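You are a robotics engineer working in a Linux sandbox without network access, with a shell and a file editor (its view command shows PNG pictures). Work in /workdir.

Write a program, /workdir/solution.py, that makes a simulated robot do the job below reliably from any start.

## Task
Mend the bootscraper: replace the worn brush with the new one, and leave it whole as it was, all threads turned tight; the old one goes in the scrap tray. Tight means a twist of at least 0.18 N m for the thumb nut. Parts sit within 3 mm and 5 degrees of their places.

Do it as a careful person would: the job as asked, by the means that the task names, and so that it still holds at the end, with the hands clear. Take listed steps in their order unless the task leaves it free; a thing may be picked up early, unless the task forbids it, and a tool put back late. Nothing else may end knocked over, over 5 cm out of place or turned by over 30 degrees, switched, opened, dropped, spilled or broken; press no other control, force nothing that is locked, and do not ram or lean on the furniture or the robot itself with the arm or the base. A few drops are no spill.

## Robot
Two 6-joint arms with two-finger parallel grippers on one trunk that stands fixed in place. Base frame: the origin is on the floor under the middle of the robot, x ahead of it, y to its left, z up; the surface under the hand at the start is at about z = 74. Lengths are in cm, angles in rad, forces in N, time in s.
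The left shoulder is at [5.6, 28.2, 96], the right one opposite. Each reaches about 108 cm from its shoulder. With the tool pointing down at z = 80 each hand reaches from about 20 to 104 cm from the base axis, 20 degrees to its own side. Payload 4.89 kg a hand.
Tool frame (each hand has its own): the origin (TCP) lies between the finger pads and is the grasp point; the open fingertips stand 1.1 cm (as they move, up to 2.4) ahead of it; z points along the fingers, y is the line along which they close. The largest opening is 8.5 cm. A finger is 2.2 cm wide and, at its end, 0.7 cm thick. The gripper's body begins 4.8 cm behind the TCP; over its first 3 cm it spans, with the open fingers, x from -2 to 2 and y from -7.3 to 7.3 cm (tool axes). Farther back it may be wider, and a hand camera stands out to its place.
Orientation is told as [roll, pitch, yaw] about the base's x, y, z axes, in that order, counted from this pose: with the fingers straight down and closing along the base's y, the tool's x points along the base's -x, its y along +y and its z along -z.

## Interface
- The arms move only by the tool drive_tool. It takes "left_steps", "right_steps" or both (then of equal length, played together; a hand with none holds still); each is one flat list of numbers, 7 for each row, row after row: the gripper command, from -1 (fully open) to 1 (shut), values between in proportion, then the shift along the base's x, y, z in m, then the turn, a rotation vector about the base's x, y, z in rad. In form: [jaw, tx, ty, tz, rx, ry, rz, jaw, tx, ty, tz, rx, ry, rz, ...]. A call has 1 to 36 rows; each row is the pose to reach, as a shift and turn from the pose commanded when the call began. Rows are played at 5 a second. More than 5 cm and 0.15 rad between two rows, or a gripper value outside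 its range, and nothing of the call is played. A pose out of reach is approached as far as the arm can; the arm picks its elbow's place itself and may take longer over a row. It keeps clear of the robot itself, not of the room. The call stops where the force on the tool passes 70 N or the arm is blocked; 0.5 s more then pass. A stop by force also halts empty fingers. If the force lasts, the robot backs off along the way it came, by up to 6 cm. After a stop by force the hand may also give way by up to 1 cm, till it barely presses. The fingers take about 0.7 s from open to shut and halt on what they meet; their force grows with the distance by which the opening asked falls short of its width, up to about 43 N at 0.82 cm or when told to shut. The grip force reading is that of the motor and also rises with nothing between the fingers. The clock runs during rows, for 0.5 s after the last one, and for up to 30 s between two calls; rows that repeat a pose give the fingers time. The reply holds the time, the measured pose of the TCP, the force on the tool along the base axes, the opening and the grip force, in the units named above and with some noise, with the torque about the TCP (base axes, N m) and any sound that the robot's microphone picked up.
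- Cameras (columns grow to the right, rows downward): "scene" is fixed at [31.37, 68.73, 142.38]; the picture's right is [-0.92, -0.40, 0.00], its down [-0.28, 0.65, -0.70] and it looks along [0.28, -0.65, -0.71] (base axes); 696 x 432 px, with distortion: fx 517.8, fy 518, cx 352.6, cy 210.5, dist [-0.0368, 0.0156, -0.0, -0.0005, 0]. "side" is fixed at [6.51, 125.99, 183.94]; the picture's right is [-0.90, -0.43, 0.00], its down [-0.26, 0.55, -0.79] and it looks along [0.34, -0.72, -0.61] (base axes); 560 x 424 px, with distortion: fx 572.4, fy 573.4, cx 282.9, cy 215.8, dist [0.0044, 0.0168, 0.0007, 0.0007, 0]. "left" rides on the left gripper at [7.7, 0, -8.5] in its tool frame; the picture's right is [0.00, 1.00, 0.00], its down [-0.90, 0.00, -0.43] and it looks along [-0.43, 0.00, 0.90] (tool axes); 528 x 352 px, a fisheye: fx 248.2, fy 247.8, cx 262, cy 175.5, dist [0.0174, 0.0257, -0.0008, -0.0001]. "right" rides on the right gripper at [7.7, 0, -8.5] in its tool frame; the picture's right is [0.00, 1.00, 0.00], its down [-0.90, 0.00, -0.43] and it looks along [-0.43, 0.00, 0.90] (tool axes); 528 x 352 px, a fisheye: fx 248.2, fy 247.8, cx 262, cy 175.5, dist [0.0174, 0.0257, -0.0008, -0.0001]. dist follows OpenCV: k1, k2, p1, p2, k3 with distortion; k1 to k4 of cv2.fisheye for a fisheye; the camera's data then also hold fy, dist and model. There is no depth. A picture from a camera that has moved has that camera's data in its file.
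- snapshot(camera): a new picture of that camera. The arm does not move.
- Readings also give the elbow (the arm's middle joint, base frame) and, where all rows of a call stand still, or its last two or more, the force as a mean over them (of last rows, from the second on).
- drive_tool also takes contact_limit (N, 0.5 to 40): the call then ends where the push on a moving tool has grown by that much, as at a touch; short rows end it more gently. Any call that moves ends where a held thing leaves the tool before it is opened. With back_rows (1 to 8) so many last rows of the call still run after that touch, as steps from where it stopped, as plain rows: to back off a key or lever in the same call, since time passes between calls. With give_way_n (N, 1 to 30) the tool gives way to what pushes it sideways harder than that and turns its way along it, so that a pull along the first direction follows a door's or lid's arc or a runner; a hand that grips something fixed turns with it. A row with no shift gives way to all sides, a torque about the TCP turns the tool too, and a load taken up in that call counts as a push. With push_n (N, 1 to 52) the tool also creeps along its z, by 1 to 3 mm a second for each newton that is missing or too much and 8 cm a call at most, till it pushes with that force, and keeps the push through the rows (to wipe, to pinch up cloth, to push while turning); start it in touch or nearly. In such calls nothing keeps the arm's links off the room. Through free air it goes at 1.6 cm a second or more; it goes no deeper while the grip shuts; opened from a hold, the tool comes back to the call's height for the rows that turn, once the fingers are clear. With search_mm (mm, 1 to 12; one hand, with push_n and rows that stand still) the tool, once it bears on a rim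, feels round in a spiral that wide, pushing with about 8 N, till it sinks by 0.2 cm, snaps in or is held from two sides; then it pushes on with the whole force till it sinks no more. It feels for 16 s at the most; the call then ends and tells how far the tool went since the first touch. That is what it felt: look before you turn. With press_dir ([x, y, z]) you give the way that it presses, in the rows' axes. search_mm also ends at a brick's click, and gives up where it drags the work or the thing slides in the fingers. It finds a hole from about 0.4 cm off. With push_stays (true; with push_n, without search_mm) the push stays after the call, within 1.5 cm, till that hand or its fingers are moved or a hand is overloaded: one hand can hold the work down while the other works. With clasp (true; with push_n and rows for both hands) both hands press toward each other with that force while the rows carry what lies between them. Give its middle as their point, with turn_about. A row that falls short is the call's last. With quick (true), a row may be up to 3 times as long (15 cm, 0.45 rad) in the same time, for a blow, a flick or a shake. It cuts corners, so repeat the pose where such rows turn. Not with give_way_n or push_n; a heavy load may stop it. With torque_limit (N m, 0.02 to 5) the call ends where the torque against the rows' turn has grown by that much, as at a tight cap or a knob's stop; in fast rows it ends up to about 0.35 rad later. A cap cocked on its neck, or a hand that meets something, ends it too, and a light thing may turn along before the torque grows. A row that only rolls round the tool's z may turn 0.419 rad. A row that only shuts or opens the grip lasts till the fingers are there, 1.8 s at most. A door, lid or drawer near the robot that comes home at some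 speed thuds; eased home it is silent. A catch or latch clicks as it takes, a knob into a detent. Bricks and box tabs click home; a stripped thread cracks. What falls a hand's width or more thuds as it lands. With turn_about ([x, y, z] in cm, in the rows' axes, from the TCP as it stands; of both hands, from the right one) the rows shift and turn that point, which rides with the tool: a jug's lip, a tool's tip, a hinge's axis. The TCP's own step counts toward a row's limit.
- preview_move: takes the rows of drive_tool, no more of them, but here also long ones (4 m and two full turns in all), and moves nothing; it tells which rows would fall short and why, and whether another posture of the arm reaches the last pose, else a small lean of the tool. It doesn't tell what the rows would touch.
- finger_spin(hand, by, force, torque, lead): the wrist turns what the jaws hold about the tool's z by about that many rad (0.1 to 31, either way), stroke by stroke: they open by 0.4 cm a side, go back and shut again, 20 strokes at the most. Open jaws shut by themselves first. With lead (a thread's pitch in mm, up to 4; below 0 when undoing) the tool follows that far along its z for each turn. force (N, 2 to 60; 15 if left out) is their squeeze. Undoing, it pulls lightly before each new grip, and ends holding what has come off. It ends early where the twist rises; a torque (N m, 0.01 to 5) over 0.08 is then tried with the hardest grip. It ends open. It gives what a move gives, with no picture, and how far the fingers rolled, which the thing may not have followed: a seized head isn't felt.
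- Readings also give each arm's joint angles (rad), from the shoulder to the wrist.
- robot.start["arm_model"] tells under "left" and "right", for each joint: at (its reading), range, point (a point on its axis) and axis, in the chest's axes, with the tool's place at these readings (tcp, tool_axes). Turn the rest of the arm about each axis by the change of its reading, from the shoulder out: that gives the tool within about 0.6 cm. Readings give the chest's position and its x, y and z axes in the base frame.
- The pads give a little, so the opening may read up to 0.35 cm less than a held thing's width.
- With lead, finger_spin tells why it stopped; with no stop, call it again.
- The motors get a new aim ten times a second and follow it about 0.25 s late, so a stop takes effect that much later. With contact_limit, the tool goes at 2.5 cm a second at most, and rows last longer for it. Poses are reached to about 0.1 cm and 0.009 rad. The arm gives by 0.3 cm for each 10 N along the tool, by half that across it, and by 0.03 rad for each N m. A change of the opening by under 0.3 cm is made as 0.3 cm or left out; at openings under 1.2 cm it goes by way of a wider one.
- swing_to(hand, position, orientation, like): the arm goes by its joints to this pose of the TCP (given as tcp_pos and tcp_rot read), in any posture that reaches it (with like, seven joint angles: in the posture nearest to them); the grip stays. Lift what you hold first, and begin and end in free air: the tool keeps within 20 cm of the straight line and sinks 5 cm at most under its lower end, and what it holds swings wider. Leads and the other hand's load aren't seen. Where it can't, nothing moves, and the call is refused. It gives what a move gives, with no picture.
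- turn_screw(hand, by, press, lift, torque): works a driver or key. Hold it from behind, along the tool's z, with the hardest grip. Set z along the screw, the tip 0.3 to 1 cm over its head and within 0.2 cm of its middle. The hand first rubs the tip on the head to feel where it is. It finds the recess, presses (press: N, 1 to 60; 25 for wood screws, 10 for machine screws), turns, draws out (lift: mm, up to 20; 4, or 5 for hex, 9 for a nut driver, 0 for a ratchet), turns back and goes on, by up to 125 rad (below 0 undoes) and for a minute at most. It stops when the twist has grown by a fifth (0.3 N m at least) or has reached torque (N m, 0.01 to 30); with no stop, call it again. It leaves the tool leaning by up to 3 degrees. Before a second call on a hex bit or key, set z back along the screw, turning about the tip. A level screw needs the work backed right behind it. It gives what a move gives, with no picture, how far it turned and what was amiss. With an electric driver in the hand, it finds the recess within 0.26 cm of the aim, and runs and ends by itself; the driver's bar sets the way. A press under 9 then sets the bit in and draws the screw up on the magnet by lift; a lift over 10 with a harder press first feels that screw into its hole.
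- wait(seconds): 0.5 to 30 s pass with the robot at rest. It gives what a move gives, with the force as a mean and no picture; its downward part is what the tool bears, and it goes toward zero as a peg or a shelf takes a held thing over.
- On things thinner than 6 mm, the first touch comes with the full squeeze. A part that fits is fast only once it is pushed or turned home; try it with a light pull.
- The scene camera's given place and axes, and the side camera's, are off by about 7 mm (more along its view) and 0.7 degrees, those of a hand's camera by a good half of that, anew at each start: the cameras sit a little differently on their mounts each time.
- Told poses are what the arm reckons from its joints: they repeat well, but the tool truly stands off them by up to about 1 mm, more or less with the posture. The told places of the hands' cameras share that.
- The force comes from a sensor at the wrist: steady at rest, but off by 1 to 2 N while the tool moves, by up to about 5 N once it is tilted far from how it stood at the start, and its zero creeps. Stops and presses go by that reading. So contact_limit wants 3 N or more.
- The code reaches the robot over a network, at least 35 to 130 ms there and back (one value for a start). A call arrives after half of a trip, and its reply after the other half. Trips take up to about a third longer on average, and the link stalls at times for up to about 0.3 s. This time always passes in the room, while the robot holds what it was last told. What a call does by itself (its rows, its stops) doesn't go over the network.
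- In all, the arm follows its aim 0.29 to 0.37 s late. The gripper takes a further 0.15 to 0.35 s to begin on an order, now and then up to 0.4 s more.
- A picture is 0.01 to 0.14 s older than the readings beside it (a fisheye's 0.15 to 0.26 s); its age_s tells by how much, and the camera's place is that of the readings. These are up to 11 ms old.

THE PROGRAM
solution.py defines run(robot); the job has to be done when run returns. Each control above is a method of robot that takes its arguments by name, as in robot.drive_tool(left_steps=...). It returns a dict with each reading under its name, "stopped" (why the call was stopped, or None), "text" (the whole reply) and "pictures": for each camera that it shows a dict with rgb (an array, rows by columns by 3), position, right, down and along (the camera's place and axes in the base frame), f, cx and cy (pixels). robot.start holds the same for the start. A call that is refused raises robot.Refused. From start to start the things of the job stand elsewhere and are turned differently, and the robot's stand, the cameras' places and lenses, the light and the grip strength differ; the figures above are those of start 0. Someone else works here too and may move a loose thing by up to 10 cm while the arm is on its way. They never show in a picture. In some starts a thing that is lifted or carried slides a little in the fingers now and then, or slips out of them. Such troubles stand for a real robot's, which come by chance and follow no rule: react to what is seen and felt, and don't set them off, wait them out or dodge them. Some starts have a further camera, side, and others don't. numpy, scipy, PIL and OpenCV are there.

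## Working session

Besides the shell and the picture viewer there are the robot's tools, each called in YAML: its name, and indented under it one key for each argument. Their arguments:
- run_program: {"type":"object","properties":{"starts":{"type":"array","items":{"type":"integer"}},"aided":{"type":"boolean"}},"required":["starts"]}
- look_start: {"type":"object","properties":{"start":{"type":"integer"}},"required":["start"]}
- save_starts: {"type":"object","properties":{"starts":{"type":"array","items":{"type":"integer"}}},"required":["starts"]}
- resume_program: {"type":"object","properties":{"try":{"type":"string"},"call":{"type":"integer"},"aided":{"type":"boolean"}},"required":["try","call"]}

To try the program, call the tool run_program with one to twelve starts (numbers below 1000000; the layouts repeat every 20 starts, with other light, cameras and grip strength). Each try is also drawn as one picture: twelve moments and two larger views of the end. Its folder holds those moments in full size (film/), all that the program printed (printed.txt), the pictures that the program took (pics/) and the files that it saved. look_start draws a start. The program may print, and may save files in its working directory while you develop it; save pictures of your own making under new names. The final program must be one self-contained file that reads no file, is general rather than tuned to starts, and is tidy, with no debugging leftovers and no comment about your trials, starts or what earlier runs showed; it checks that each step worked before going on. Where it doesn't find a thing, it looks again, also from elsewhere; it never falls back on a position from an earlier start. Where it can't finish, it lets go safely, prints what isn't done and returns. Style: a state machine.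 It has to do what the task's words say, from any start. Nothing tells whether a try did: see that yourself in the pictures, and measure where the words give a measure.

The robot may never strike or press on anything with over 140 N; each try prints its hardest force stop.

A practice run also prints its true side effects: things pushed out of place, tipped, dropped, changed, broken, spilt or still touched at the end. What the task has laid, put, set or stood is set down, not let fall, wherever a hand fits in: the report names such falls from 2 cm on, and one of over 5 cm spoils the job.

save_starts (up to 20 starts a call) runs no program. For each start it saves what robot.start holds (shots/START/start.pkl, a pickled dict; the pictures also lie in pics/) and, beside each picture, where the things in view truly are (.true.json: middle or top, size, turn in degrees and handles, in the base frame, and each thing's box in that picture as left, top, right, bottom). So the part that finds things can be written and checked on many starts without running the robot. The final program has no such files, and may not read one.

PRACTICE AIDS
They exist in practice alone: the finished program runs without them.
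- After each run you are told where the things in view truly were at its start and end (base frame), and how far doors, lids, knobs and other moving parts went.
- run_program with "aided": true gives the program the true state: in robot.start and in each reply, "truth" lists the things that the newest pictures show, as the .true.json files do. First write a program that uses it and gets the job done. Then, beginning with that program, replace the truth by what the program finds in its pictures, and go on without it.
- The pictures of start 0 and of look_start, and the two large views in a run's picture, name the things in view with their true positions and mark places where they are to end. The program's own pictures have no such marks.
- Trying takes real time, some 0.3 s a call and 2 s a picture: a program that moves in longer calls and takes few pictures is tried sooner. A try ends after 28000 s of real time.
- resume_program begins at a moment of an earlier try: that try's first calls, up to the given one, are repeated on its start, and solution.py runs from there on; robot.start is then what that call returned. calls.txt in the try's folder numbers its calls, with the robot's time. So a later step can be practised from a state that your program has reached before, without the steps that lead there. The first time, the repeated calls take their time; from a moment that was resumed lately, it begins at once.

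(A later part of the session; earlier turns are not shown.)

View /workdir/runs/055_start206/film.png

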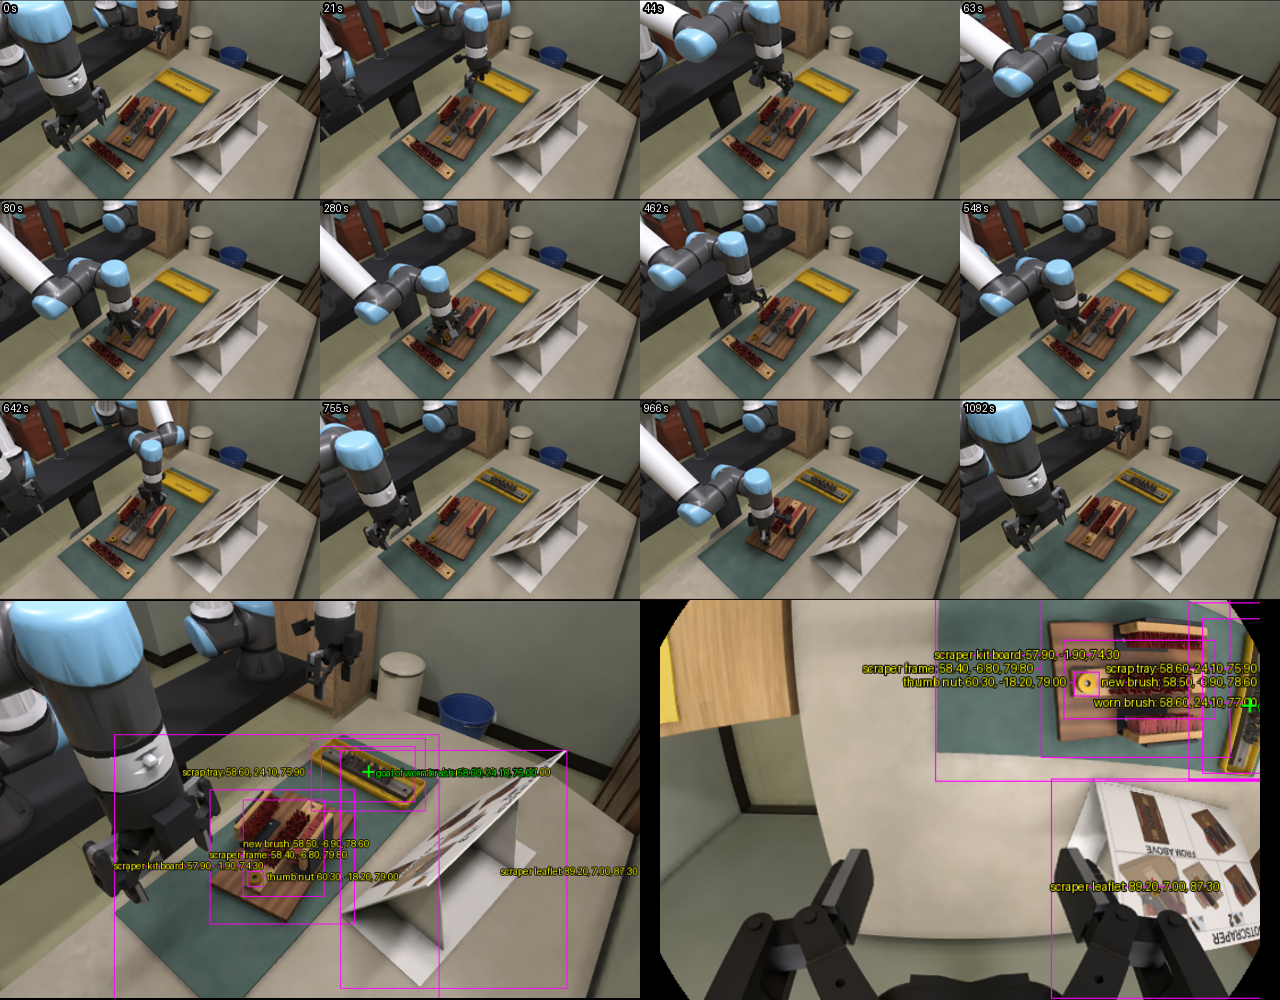

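```bash
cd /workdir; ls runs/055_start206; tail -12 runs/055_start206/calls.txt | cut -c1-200
```

```text
calls.txt
film
film.png
pics
printed.txt
solution.py
352 1064.8 s drive_tool
353 1068.0 s drive_tool
354 1069.1 s wait
355 1069.2 s snapshot
356 1072.4 s drive_tool
357 1074.2 s drive_tool
358 1079.7 s drive_tool
359 1081.5 s drive_tool
360 1083.8 s drive_tool
361 1087.4 s drive_tool
362 1089.3 s drive_tool
363 1091.7 s drive_tool
```

run_program:
  starts: [212,213,214,215,216,217,218,219,220,221,222,223]

```text
start 212: the program ran to its end; ended at 813 s after 289 calls; force stops 0; side effects: none; picture: runs/056_start212/film.png
truly, at the start (base frame, cm): scraper frame middle [58.3, -4.5, 79.8], turned -91.0 degrees; new brush middle [58.6, -35.4, 76.6], turned -153.0 degrees; thumb nut middle [58.1, -16.0, 79.0], turned -91.0 degrees; worn brush middle [58.3, -4.5, 78.6], turned -91.0 degrees; scrap tray top [62.7, 17.9, 75.0], turned 1.0 degrees; scrap tray middle [62.7, 17.9, 75.9], turned 1.0 degrees; scraper kit board middle [63.2, -8.1, 74.3], turned -89.0 degrees
truly, at the end (base frame, cm): scraper frame middle [58.3, -4.5, 79.8], turned -91.0 degrees; new brush middle [58.2, -4.6, 78.6], turned -91.0 degrees; thumb nut middle [58.0, -16.0, 79.0], turned -106.0 degrees; worn brush middle [62.6, 17.8, 77.0], turned 1.0 degrees; scrap tray top [62.7, 17.9, 75.0], turned 1.0 degrees; scrap tray middle [62.7, 17.9, 75.9], turned 1.0 degrees; scraper kit board middle [63.2, -8.1, 74.3], turned -89.0 degrees
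look_at_scraper: the views of the scraper don't agree
Done. The nut bears a twist of 0.25 N m without turning.

start 213: the program ran to its end; ended at 806 s after 307 calls; force stops 0; side effects: none; picture: runs/056_start213/film.png
truly, at the start (base frame, cm): scraper frame middle [53.9, -6.6, 79.8], turned -74.0 degrees; new brush middle [53.0, -35.3, 76.6], turned 20.0 degrees; thumb nut middle [57.1, -17.6, 79.0], turned -74.0 degrees; worn brush middle [53.9, -6.6, 78.6], turned -74.0 degrees; scrap tray top [52.3, 21.9, 75.0], turned 4.0 degrees; scrap tray middle [52.3, 21.9, 75.9], turned 4.0 degrees; scraper leaflet middle [84.9, 3.8, 87.3], turned -87.0 degrees; scraper kit board middle [54.0, -4.0, 74.3], turned -86.0 degrees
truly, at the end (base frame, cm): scraper frame middle [53.9, -6.6, 79.8], turned -74.0 degrees; new brush middle [53.9, -6.6, 78.6], turned 106.0 degrees; thumb nut middle [57.1, -17.6, 79.0], turned -42.0 degrees; worn brush middle [52.2, 21.9, 77.0], turned 3.0 degrees; scrap tray top [52.3, 21.9, 75.0], turned 4.0 degrees; scrap tray middle [52.3, 21.9, 75.9], turned 4.0 degrees; scraper leaflet middle [84.9, 3.8, 87.3], turned -87.0 degrees; scraper kit board middle [54.0, -4.0, 74.3], turned -86.0 degrees
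fit_new_brush: the right hand lost what it held
Done. The nut bears a twist of 0.25 N m without turning.

start 214: the program ran to its end; ended at 772 s after 247 calls; force stops 0; side effects: none; picture: runs/056_start214/film.png
truly, at the start (base frame, cm): scraper frame middle [52.8, -3.8, 79.8], turned -85.0 degrees; new brush middle [43.3, -35.8, 76.6], turned -86.0 degrees; thumb nut middle [53.7, -15.2, 79.0], turned -85.0 degrees; worn brush middle [52.8, -3.8, 78.6], turned -85.0 degrees; scrap tray top [53.1, 20.0, 75.0], turned -2.0 degrees; scrap tray middle [53.1, 20.0, 75.9], turned -2.0 degrees; scraper leaflet middle [82.7, -19.2, 87.3], turned -89.0 degrees; scraper kit board middle [52.1, -6.0, 74.3], turned -92.0 degrees
truly, at the end (base frame, cm): scraper frame middle [52.8, -3.8, 79.8], turned -86.0 degrees; new brush middle [52.8, -3.8, 78.6], turned -86.0 degrees; thumb nut middle [53.7, -15.3, 79.0], turned 152.0 degrees; worn brush middle [53.0, 19.8, 77.0], turned -2.0 degrees; scrap tray top [53.1, 20.0, 75.0], turned -2.0 degrees; scrap tray middle [53.1, 20.0, 75.9], turned -2.0 degrees; scraper leaflet middle [82.7, -19.2, 87.3], turned -89.0 degrees; scraper kit board middle [52.1, -6.0, 74.3], turned -92.0 degrees
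Done. The nut bears a twist of 0.25 N m without turning.

start 215: the program ran to its end; ended at 729 s after 245 calls; force stops 0; side effects: none; picture: runs/056_start215/film.png
truly, at the start (base frame, cm): scraper frame middle [60.7, -3.0, 79.8], turned -86.0 degrees; new brush middle [55.3, -28.5, 76.6], turned 20.0 degrees; thumb nut middle [61.6, -14.5, 79.0], turned -86.0 degrees; worn brush middle [60.7, -3.0, 78.6], turned -86.0 degrees; scrap tray top [59.6, 28.3, 75.0], turned -2.0 degrees; scrap tray middle [59.6, 28.3, 75.9], turned -2.0 degrees; scraper kit board middle [58.7, 2.3, 74.3], turned -92.0 degrees
truly, at the end (base frame, cm): scraper frame middle [60.7, -3.0, 79.8], turned -86.0 degrees; new brush middle [60.7, -3.1, 78.6], turned 94.0 degrees; thumb nut middle [61.5, -14.5, 79.0], turned -30.0 degrees; worn brush middle [59.6, 28.3, 77.0], turned -2.0 degrees; scrap tray top [59.6, 28.3, 75.0], turned -2.0 degrees; scrap tray middle [59.6, 28.3, 75.9], turned -2.0 degrees; scraper kit board middle [58.7, 2.3, 74.3], turned -92.0 degrees
Done. The nut bears a twist of 0.25 N m without turning.

start 216: the program ran to its end; ended at 699 s after 231 calls; force stops 0; side effects: none; picture: runs/056_start216/film.png
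truly, at the start (base frame, cm): scraper frame middle [59.6, -6.3, 79.8], turned -86.0 degrees; new brush middle [50.9, -37.4, 76.6], turned 98.0 degrees; thumb nut middle [60.4, -17.8, 79.0], turned -86.0 degrees; worn brush middle [59.6, -6.3, 78.6], turned -86.0 degrees; scrap tray top [59.3, 20.0, 75.0], turned -1.0 degrees; scrap tray middle [59.3, 20.0, 75.9], turned -1.0 degrees; scraper kit board middle [58.9, -6.0, 74.3], turned -91.0 degrees; scraper leaflet middle [89.3, -12.2, 87.3], turned -93.0 degrees
truly, at the end (base frame, cm): scraper frame middle [59.7, -6.3, 79.8], turned -86.0 degrees; new brush middle [59.7, -6.3, 78.6], turned 94.0 degrees; thumb nut middle [60.5, -17.8, 79.0], turned -102.0 degrees; worn brush middle [59.2, 20.0, 77.0], turned -1.0 degrees; scrap tray top [59.3, 20.0, 75.0], turned -1.0 degrees; scrap tray middle [59.3, 20.0, 75.9], turned -1.0 degrees; scraper kit board middle [58.9, -6.0, 74.3], turned -91.0 degrees; scraper leaflet middle [89.3, -12.2, 87.3], turned -93.0 degrees
Done. The nut bears a twist of 0.25 N m without turning.

start 217: the program ran to its end; ended at 832 s after 289 calls; force stops 0; side effects: none; picture: runs/056_start217/film.png
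truly, at the start (base frame, cm): scraper frame middle [74.7, 5.1, 79.8], turned -40.0 degrees; new brush middle [91.9, -18.6, 76.6], turned 59.0 degrees; thumb nut middle [83.5, -2.3, 79.0], turned -40.0 degrees; worn brush middle [74.7, 5.1, 78.6], turned -40.0 degrees; scrap tray top [59.3, 22.2, 75.0], turned 48.0 degrees; scrap tray middle [59.3, 22.2, 75.9], turned 48.0 degrees; scraper kit board middle [78.6, 4.6, 74.3], turned -42.0 degrees; scraper leaflet middle [99.5, 28.1, 87.3], turned -45.0 degrees
truly, at the end (base frame, cm): scraper frame middle [74.7, 5.0, 79.8], turned -40.0 degrees; new brush middle [74.7, 5.0, 78.6], turned 140.0 degrees; thumb nut middle [83.5, -2.4, 79.0], turned 154.0 degrees; worn brush middle [59.3, 22.0, 77.0], turned 48.0 degrees; scrap tray top [59.3, 22.2, 75.0], turned 48.0 degrees; scrap tray middle [59.3, 22.2, 75.9], turned 48.0 degrees; scraper kit board middle [78.6, 4.7, 74.3], turned -42.0 degrees; scraper leaflet middle [99.5, 28.1, 87.3], turned -45.0 degrees
scrap_worn_brush: the left hand lost what it held
Done. The nut bears a twist of 0.25 N m without turning.

start 218: the program ran to its end; ended at 730 s after 237 calls; force stops 0; side effects: none; picture: runs/056_start218/film.png
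truly, at the start (base frame, cm): scraper frame middle [61.5, -13.4, 79.8], turned -99.0 degrees; new brush middle [65.6, -42.0, 76.6], turned 168.0 degrees; thumb nut middle [59.7, -24.8, 79.0], turned -99.0 degrees; worn brush middle [61.5, -13.4, 78.6], turned -99.0 degrees; scrap tray top [61.2, 13.4, 75.0], turned 3.0 degrees; scrap tray middle [61.2, 13.4, 75.9], turned 3.0 degrees; scraper kit board middle [62.5, -12.6, 74.3], turned -87.0 degrees
truly, at the end (base frame, cm): scraper frame middle [61.5, -13.4, 79.8], turned -99.0 degrees; new brush middle [61.6, -13.5, 78.6], turned -99.0 degrees; thumb nut middle [59.7, -24.8, 79.0], turned -113.0 degrees; worn brush middle [61.1, 13.3, 77.0], turned 3.0 degrees; scrap tray top [61.2, 13.4, 75.0], turned 3.0 degrees; scrap tray middle [61.2, 13.4, 75.9], turned 3.0 degrees; scraper kit board middle [62.5, -12.6, 74.3], turned -87.0 degrees
Done. The nut bears a twist of 0.25 N m without turning.

start 219: the program ran to its end; ended at 710 s after 248 calls; force stops 0; side effects: none; picture: runs/056_start219/film.png
truly, at the start (base frame, cm): scraper frame middle [65.6, 1.1, 79.8], turned -81.0 degrees; new brush middle [67.0, -32.5, 76.6], turned -176.0 degrees; thumb nut middle [67.4, -10.2, 79.0], turned -81.0 degrees; worn brush middle [65.6, 1.1, 78.6], turned -81.0 degrees; scrap tray top [64.5, 24.7, 75.0], turned 1.0 degrees; scrap tray middle [64.5, 24.7, 75.9], turned 1.0 degrees; scraper kit board middle [65.1, -1.3, 74.3], turned -89.0 degrees
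truly, at the end (base frame, cm): scraper frame middle [65.6, 1.1, 79.8], turned -81.0 degrees; new brush middle [65.6, 1.1, 78.6], turned -81.0 degrees; thumb nut middle [67.4, -10.2, 79.0], turned -26.0 degrees; worn brush middle [64.5, 24.6, 77.0], turned 1.0 degrees; scrap tray top [64.5, 24.7, 75.0], turned 1.0 degrees; scrap tray middle [64.5, 24.7, 75.9], turned 1.0 degrees; scraper kit board middle [65.1, -1.3, 74.3], turned -89.0 degrees
Done. The nut bears a twist of 0.25 N m without turning.

start 220: the program ran to its end; ended at 713 s after 245 calls; force stops 0; side effects: none; picture: runs/056_start220/film.png
truly, at the start (base frame, cm): scraper frame middle [60.2, 5.3, 79.8], turned -98.0 degrees; new brush middle [58.1, -24.5, 76.6], turned -123.0 degrees; thumb nut middle [58.6, -6.1, 79.0], turned -98.0 degrees; worn brush middle [60.2, 5.3, 78.6], turned -98.0 degrees; scrap tray top [64.2, 34.0, 75.0], turned -2.0 degrees; scrap tray middle [64.2, 34.0, 75.9], turned -2.0 degrees; scraper kit board middle [63.4, 8.0, 74.3], turned -92.0 degrees
truly, at the end (base frame, cm): scraper frame middle [60.2, 5.3, 79.8], turned -98.0 degrees; new brush middle [60.2, 5.2, 78.6], turned -98.0 degrees; thumb nut middle [58.6, -6.1, 79.0], turned -111.0 degrees; worn brush middle [64.1, 34.1, 77.0], turned -2.0 degrees; scrap tray top [64.2, 34.0, 75.0], turned -2.0 degrees; scrap tray middle [64.2, 34.0, 75.9], turned -2.0 degrees; scraper kit board middle [63.4, 8.0, 74.3], turned -92.0 degrees
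Done. The nut bears a twist of 0.25 N m without turning.

start 221: the program ran to its end; ended at 769 s after 233 calls; force stops 0; side effects: none; picture: runs/056_start221/film.png
truly, at the start (base frame, cm): scraper frame middle [59.5, -12.2, 79.8], turned -105.0 degrees; new brush middle [60.3, -45.3, 76.6], turned 69.0 degrees; thumb nut middle [56.5, -23.3, 79.0], turned -105.0 degrees; worn brush middle [59.5, -12.2, 78.6], turned -105.0 degrees; scrap tray top [61.0, 13.5, 75.0], turned 0.0 degrees; scrap tray middle [61.0, 13.5, 75.9], turned 0.0 degrees; scraper kit board middle [61.1, -12.5, 74.3], turned -90.0 degrees; scraper leaflet middle [89.0, -5.1, 87.3], turned -93.0 degrees
truly, at the end (base frame, cm): scraper frame middle [59.5, -12.2, 79.8], turned -105.0 degrees; new brush middle [59.5, -12.3, 78.6], turned 75.0 degrees; thumb nut middle [56.4, -23.3, 79.0], turned -119.0 degrees; worn brush middle [60.9, 13.4, 77.0], turned 0.0 degrees; scrap tray top [61.0, 13.5, 75.0], turned 0.0 degrees; scrap tray middle [61.0, 13.5, 75.9], turned 0.0 degrees; scraper kit board middle [61.1, -12.5, 74.3], turned -90.0 degrees; scraper leaflet middle [89.0, -5.1, 87.3], turned -93.0 degrees
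Done. The nut bears a twist of 0.25 N m without turning.

start 222: the program ran to its end; ended at 806 s after 257 calls; force stops 0; side effects: none; picture: runs/056_start222/film.png
truly, at the start (base frame, cm): scraper frame middle [59.0, -9.1, 79.8], turned -93.0 degrees; new brush middle [54.2, -31.2, 76.6], turned -176.0 degrees; thumb nut middle [58.4, -20.5, 79.0], turned -93.0 degrees; worn brush middle [59.0, -9.1, 78.6], turned -93.0 degrees; scrap tray top [59.9, 20.9, 75.0], turned 0.0 degrees; scrap tray middle [59.9, 20.9, 75.9], turned 0.0 degrees; scraper kit board middle [59.8, -5.1, 74.3], turned -90.0 degrees
truly, at the end (base frame, cm): scraper frame middle [59.0, -9.1, 79.8], turned -93.0 degrees; new brush middle [59.0, -9.1, 78.6], turned -93.0 degrees; thumb nut middle [58.3, -20.6, 79.0], turned 73.0 degrees; worn brush middle [59.8, 20.8, 77.0], turned 0.0 degrees; scrap tray top [59.9, 20.9, 75.0], turned 0.0 degrees; scrap tray middle [59.9, 20.9, 75.9], turned 0.0 degrees; scraper kit board middle [59.8, -5.1, 74.3], turned -90.0 degrees
Done. The nut bears a twist of 0.25 N m without turning.

start 223: the program ran to its end; ended at 766 s after 245 calls; force stops 0; side effects: none; picture: runs/056_start223/film.png
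truly, at the start (base frame, cm): scraper frame middle [58.7, -5.3, 79.8], turned -83.0 degrees; new brush middle [55.9, -30.2, 76.6], turned -174.0 degrees; thumb nut middle [60.2, -16.7, 79.0], turned -83.0 degrees; worn brush middle [58.7, -5.3, 78.6], turned -83.0 degrees; scrap tray top [56.1, 24.0, 75.0], turned 2.0 degrees; scrap tray middle [56.1, 24.0, 75.9], turned 2.0 degrees; scraper kit board middle [56.9, -2.0, 74.3], turned -88.0 degrees
truly, at the end (base frame, cm): scraper frame middle [58.7, -5.3, 79.8], turned -83.0 degrees; new brush middle [58.8, -5.3, 78.6], turned -83.0 degrees; thumb nut middle [60.2, -16.7, 79.0], turned 158.0 degrees; worn brush middle [56.0, 24.0, 77.0], turned 2.0 degrees; scrap tray top [56.1, 24.0, 75.0], turned 2.0 degrees; scrap tray middle [56.1, 24.0, 75.9], turned 2.0 degrees; scraper kit board middle [56.9, -2.0, 74.3], turned -88.0 degrees
Done. The nut bears a twist of 0.25 N m without turning.
```

View /workdir/runs/056_start217/film.png

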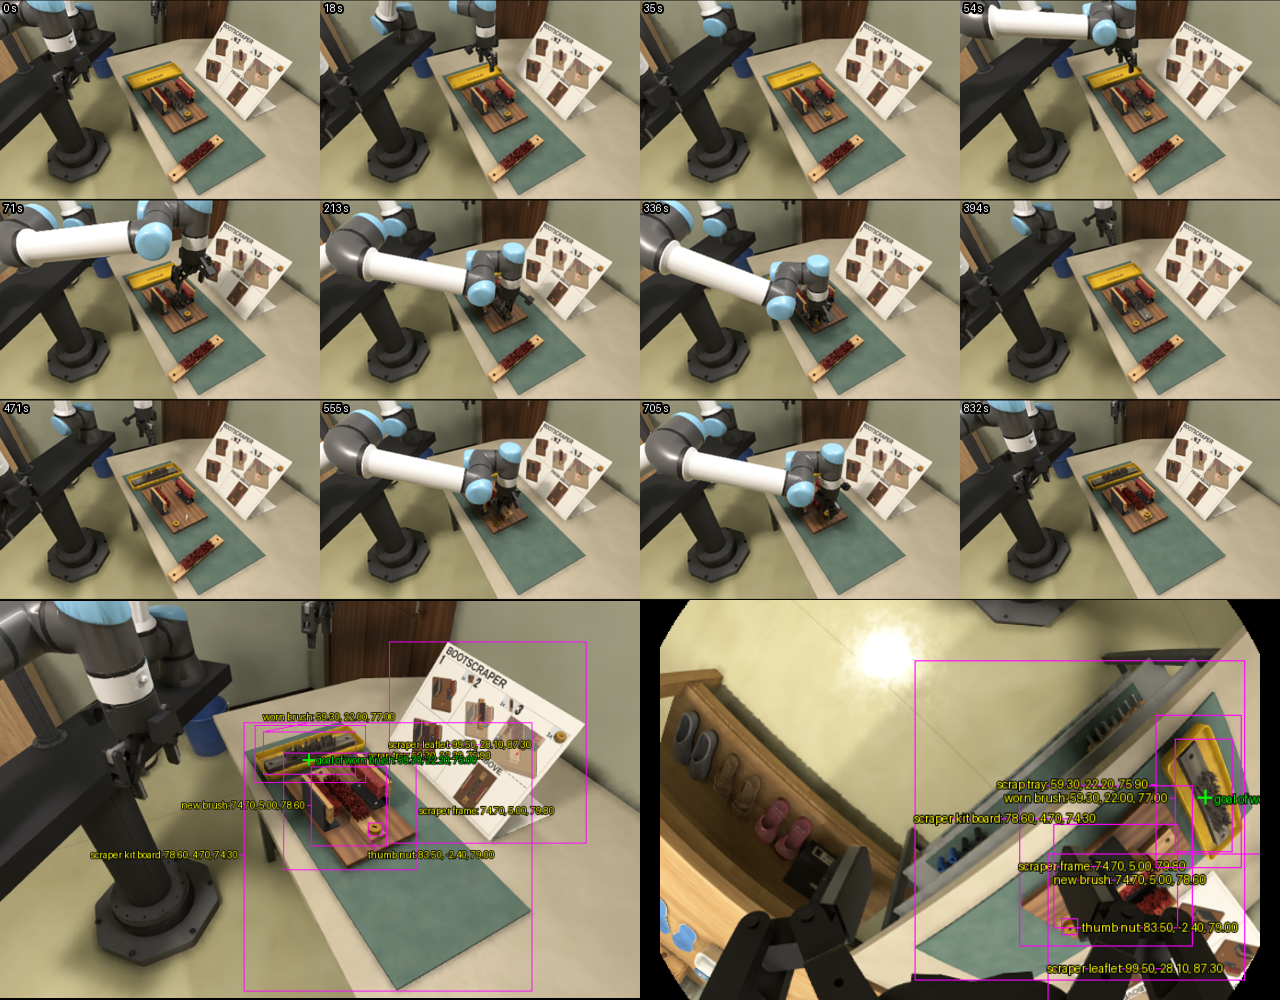

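```bash
cd /workdir; md5sum solution.py runs/05[56]_start*/solution.py | cut -c1-32 | sort | uniq -c; cat runs/05[56]_start*/printed.txt | sort | uniq -c; grep -n "^import\|^from" solution.py
```

```text
     25 69ce263cb81ba30482feaf235ab2b762
     24 Done. The nut bears a twist of 0.25 N m without turning.
      1 fit_new_brush: the right hand lost what it held
      1 lay_nut_aside: the right hand lost what it held
      1 look_at_scraper: the views of the scraper don't agree
      2 scrap_worn_brush: the left hand lost what it held
7:from collections import Counter, namedtuple
8:from itertools import cycle
9:from operator import attrgetter, itemgetter
11:import cv2
12:import numpy as np
13:from scipy.optimize import least_squares
14:from scipy.spatial.transform import Rotation
```

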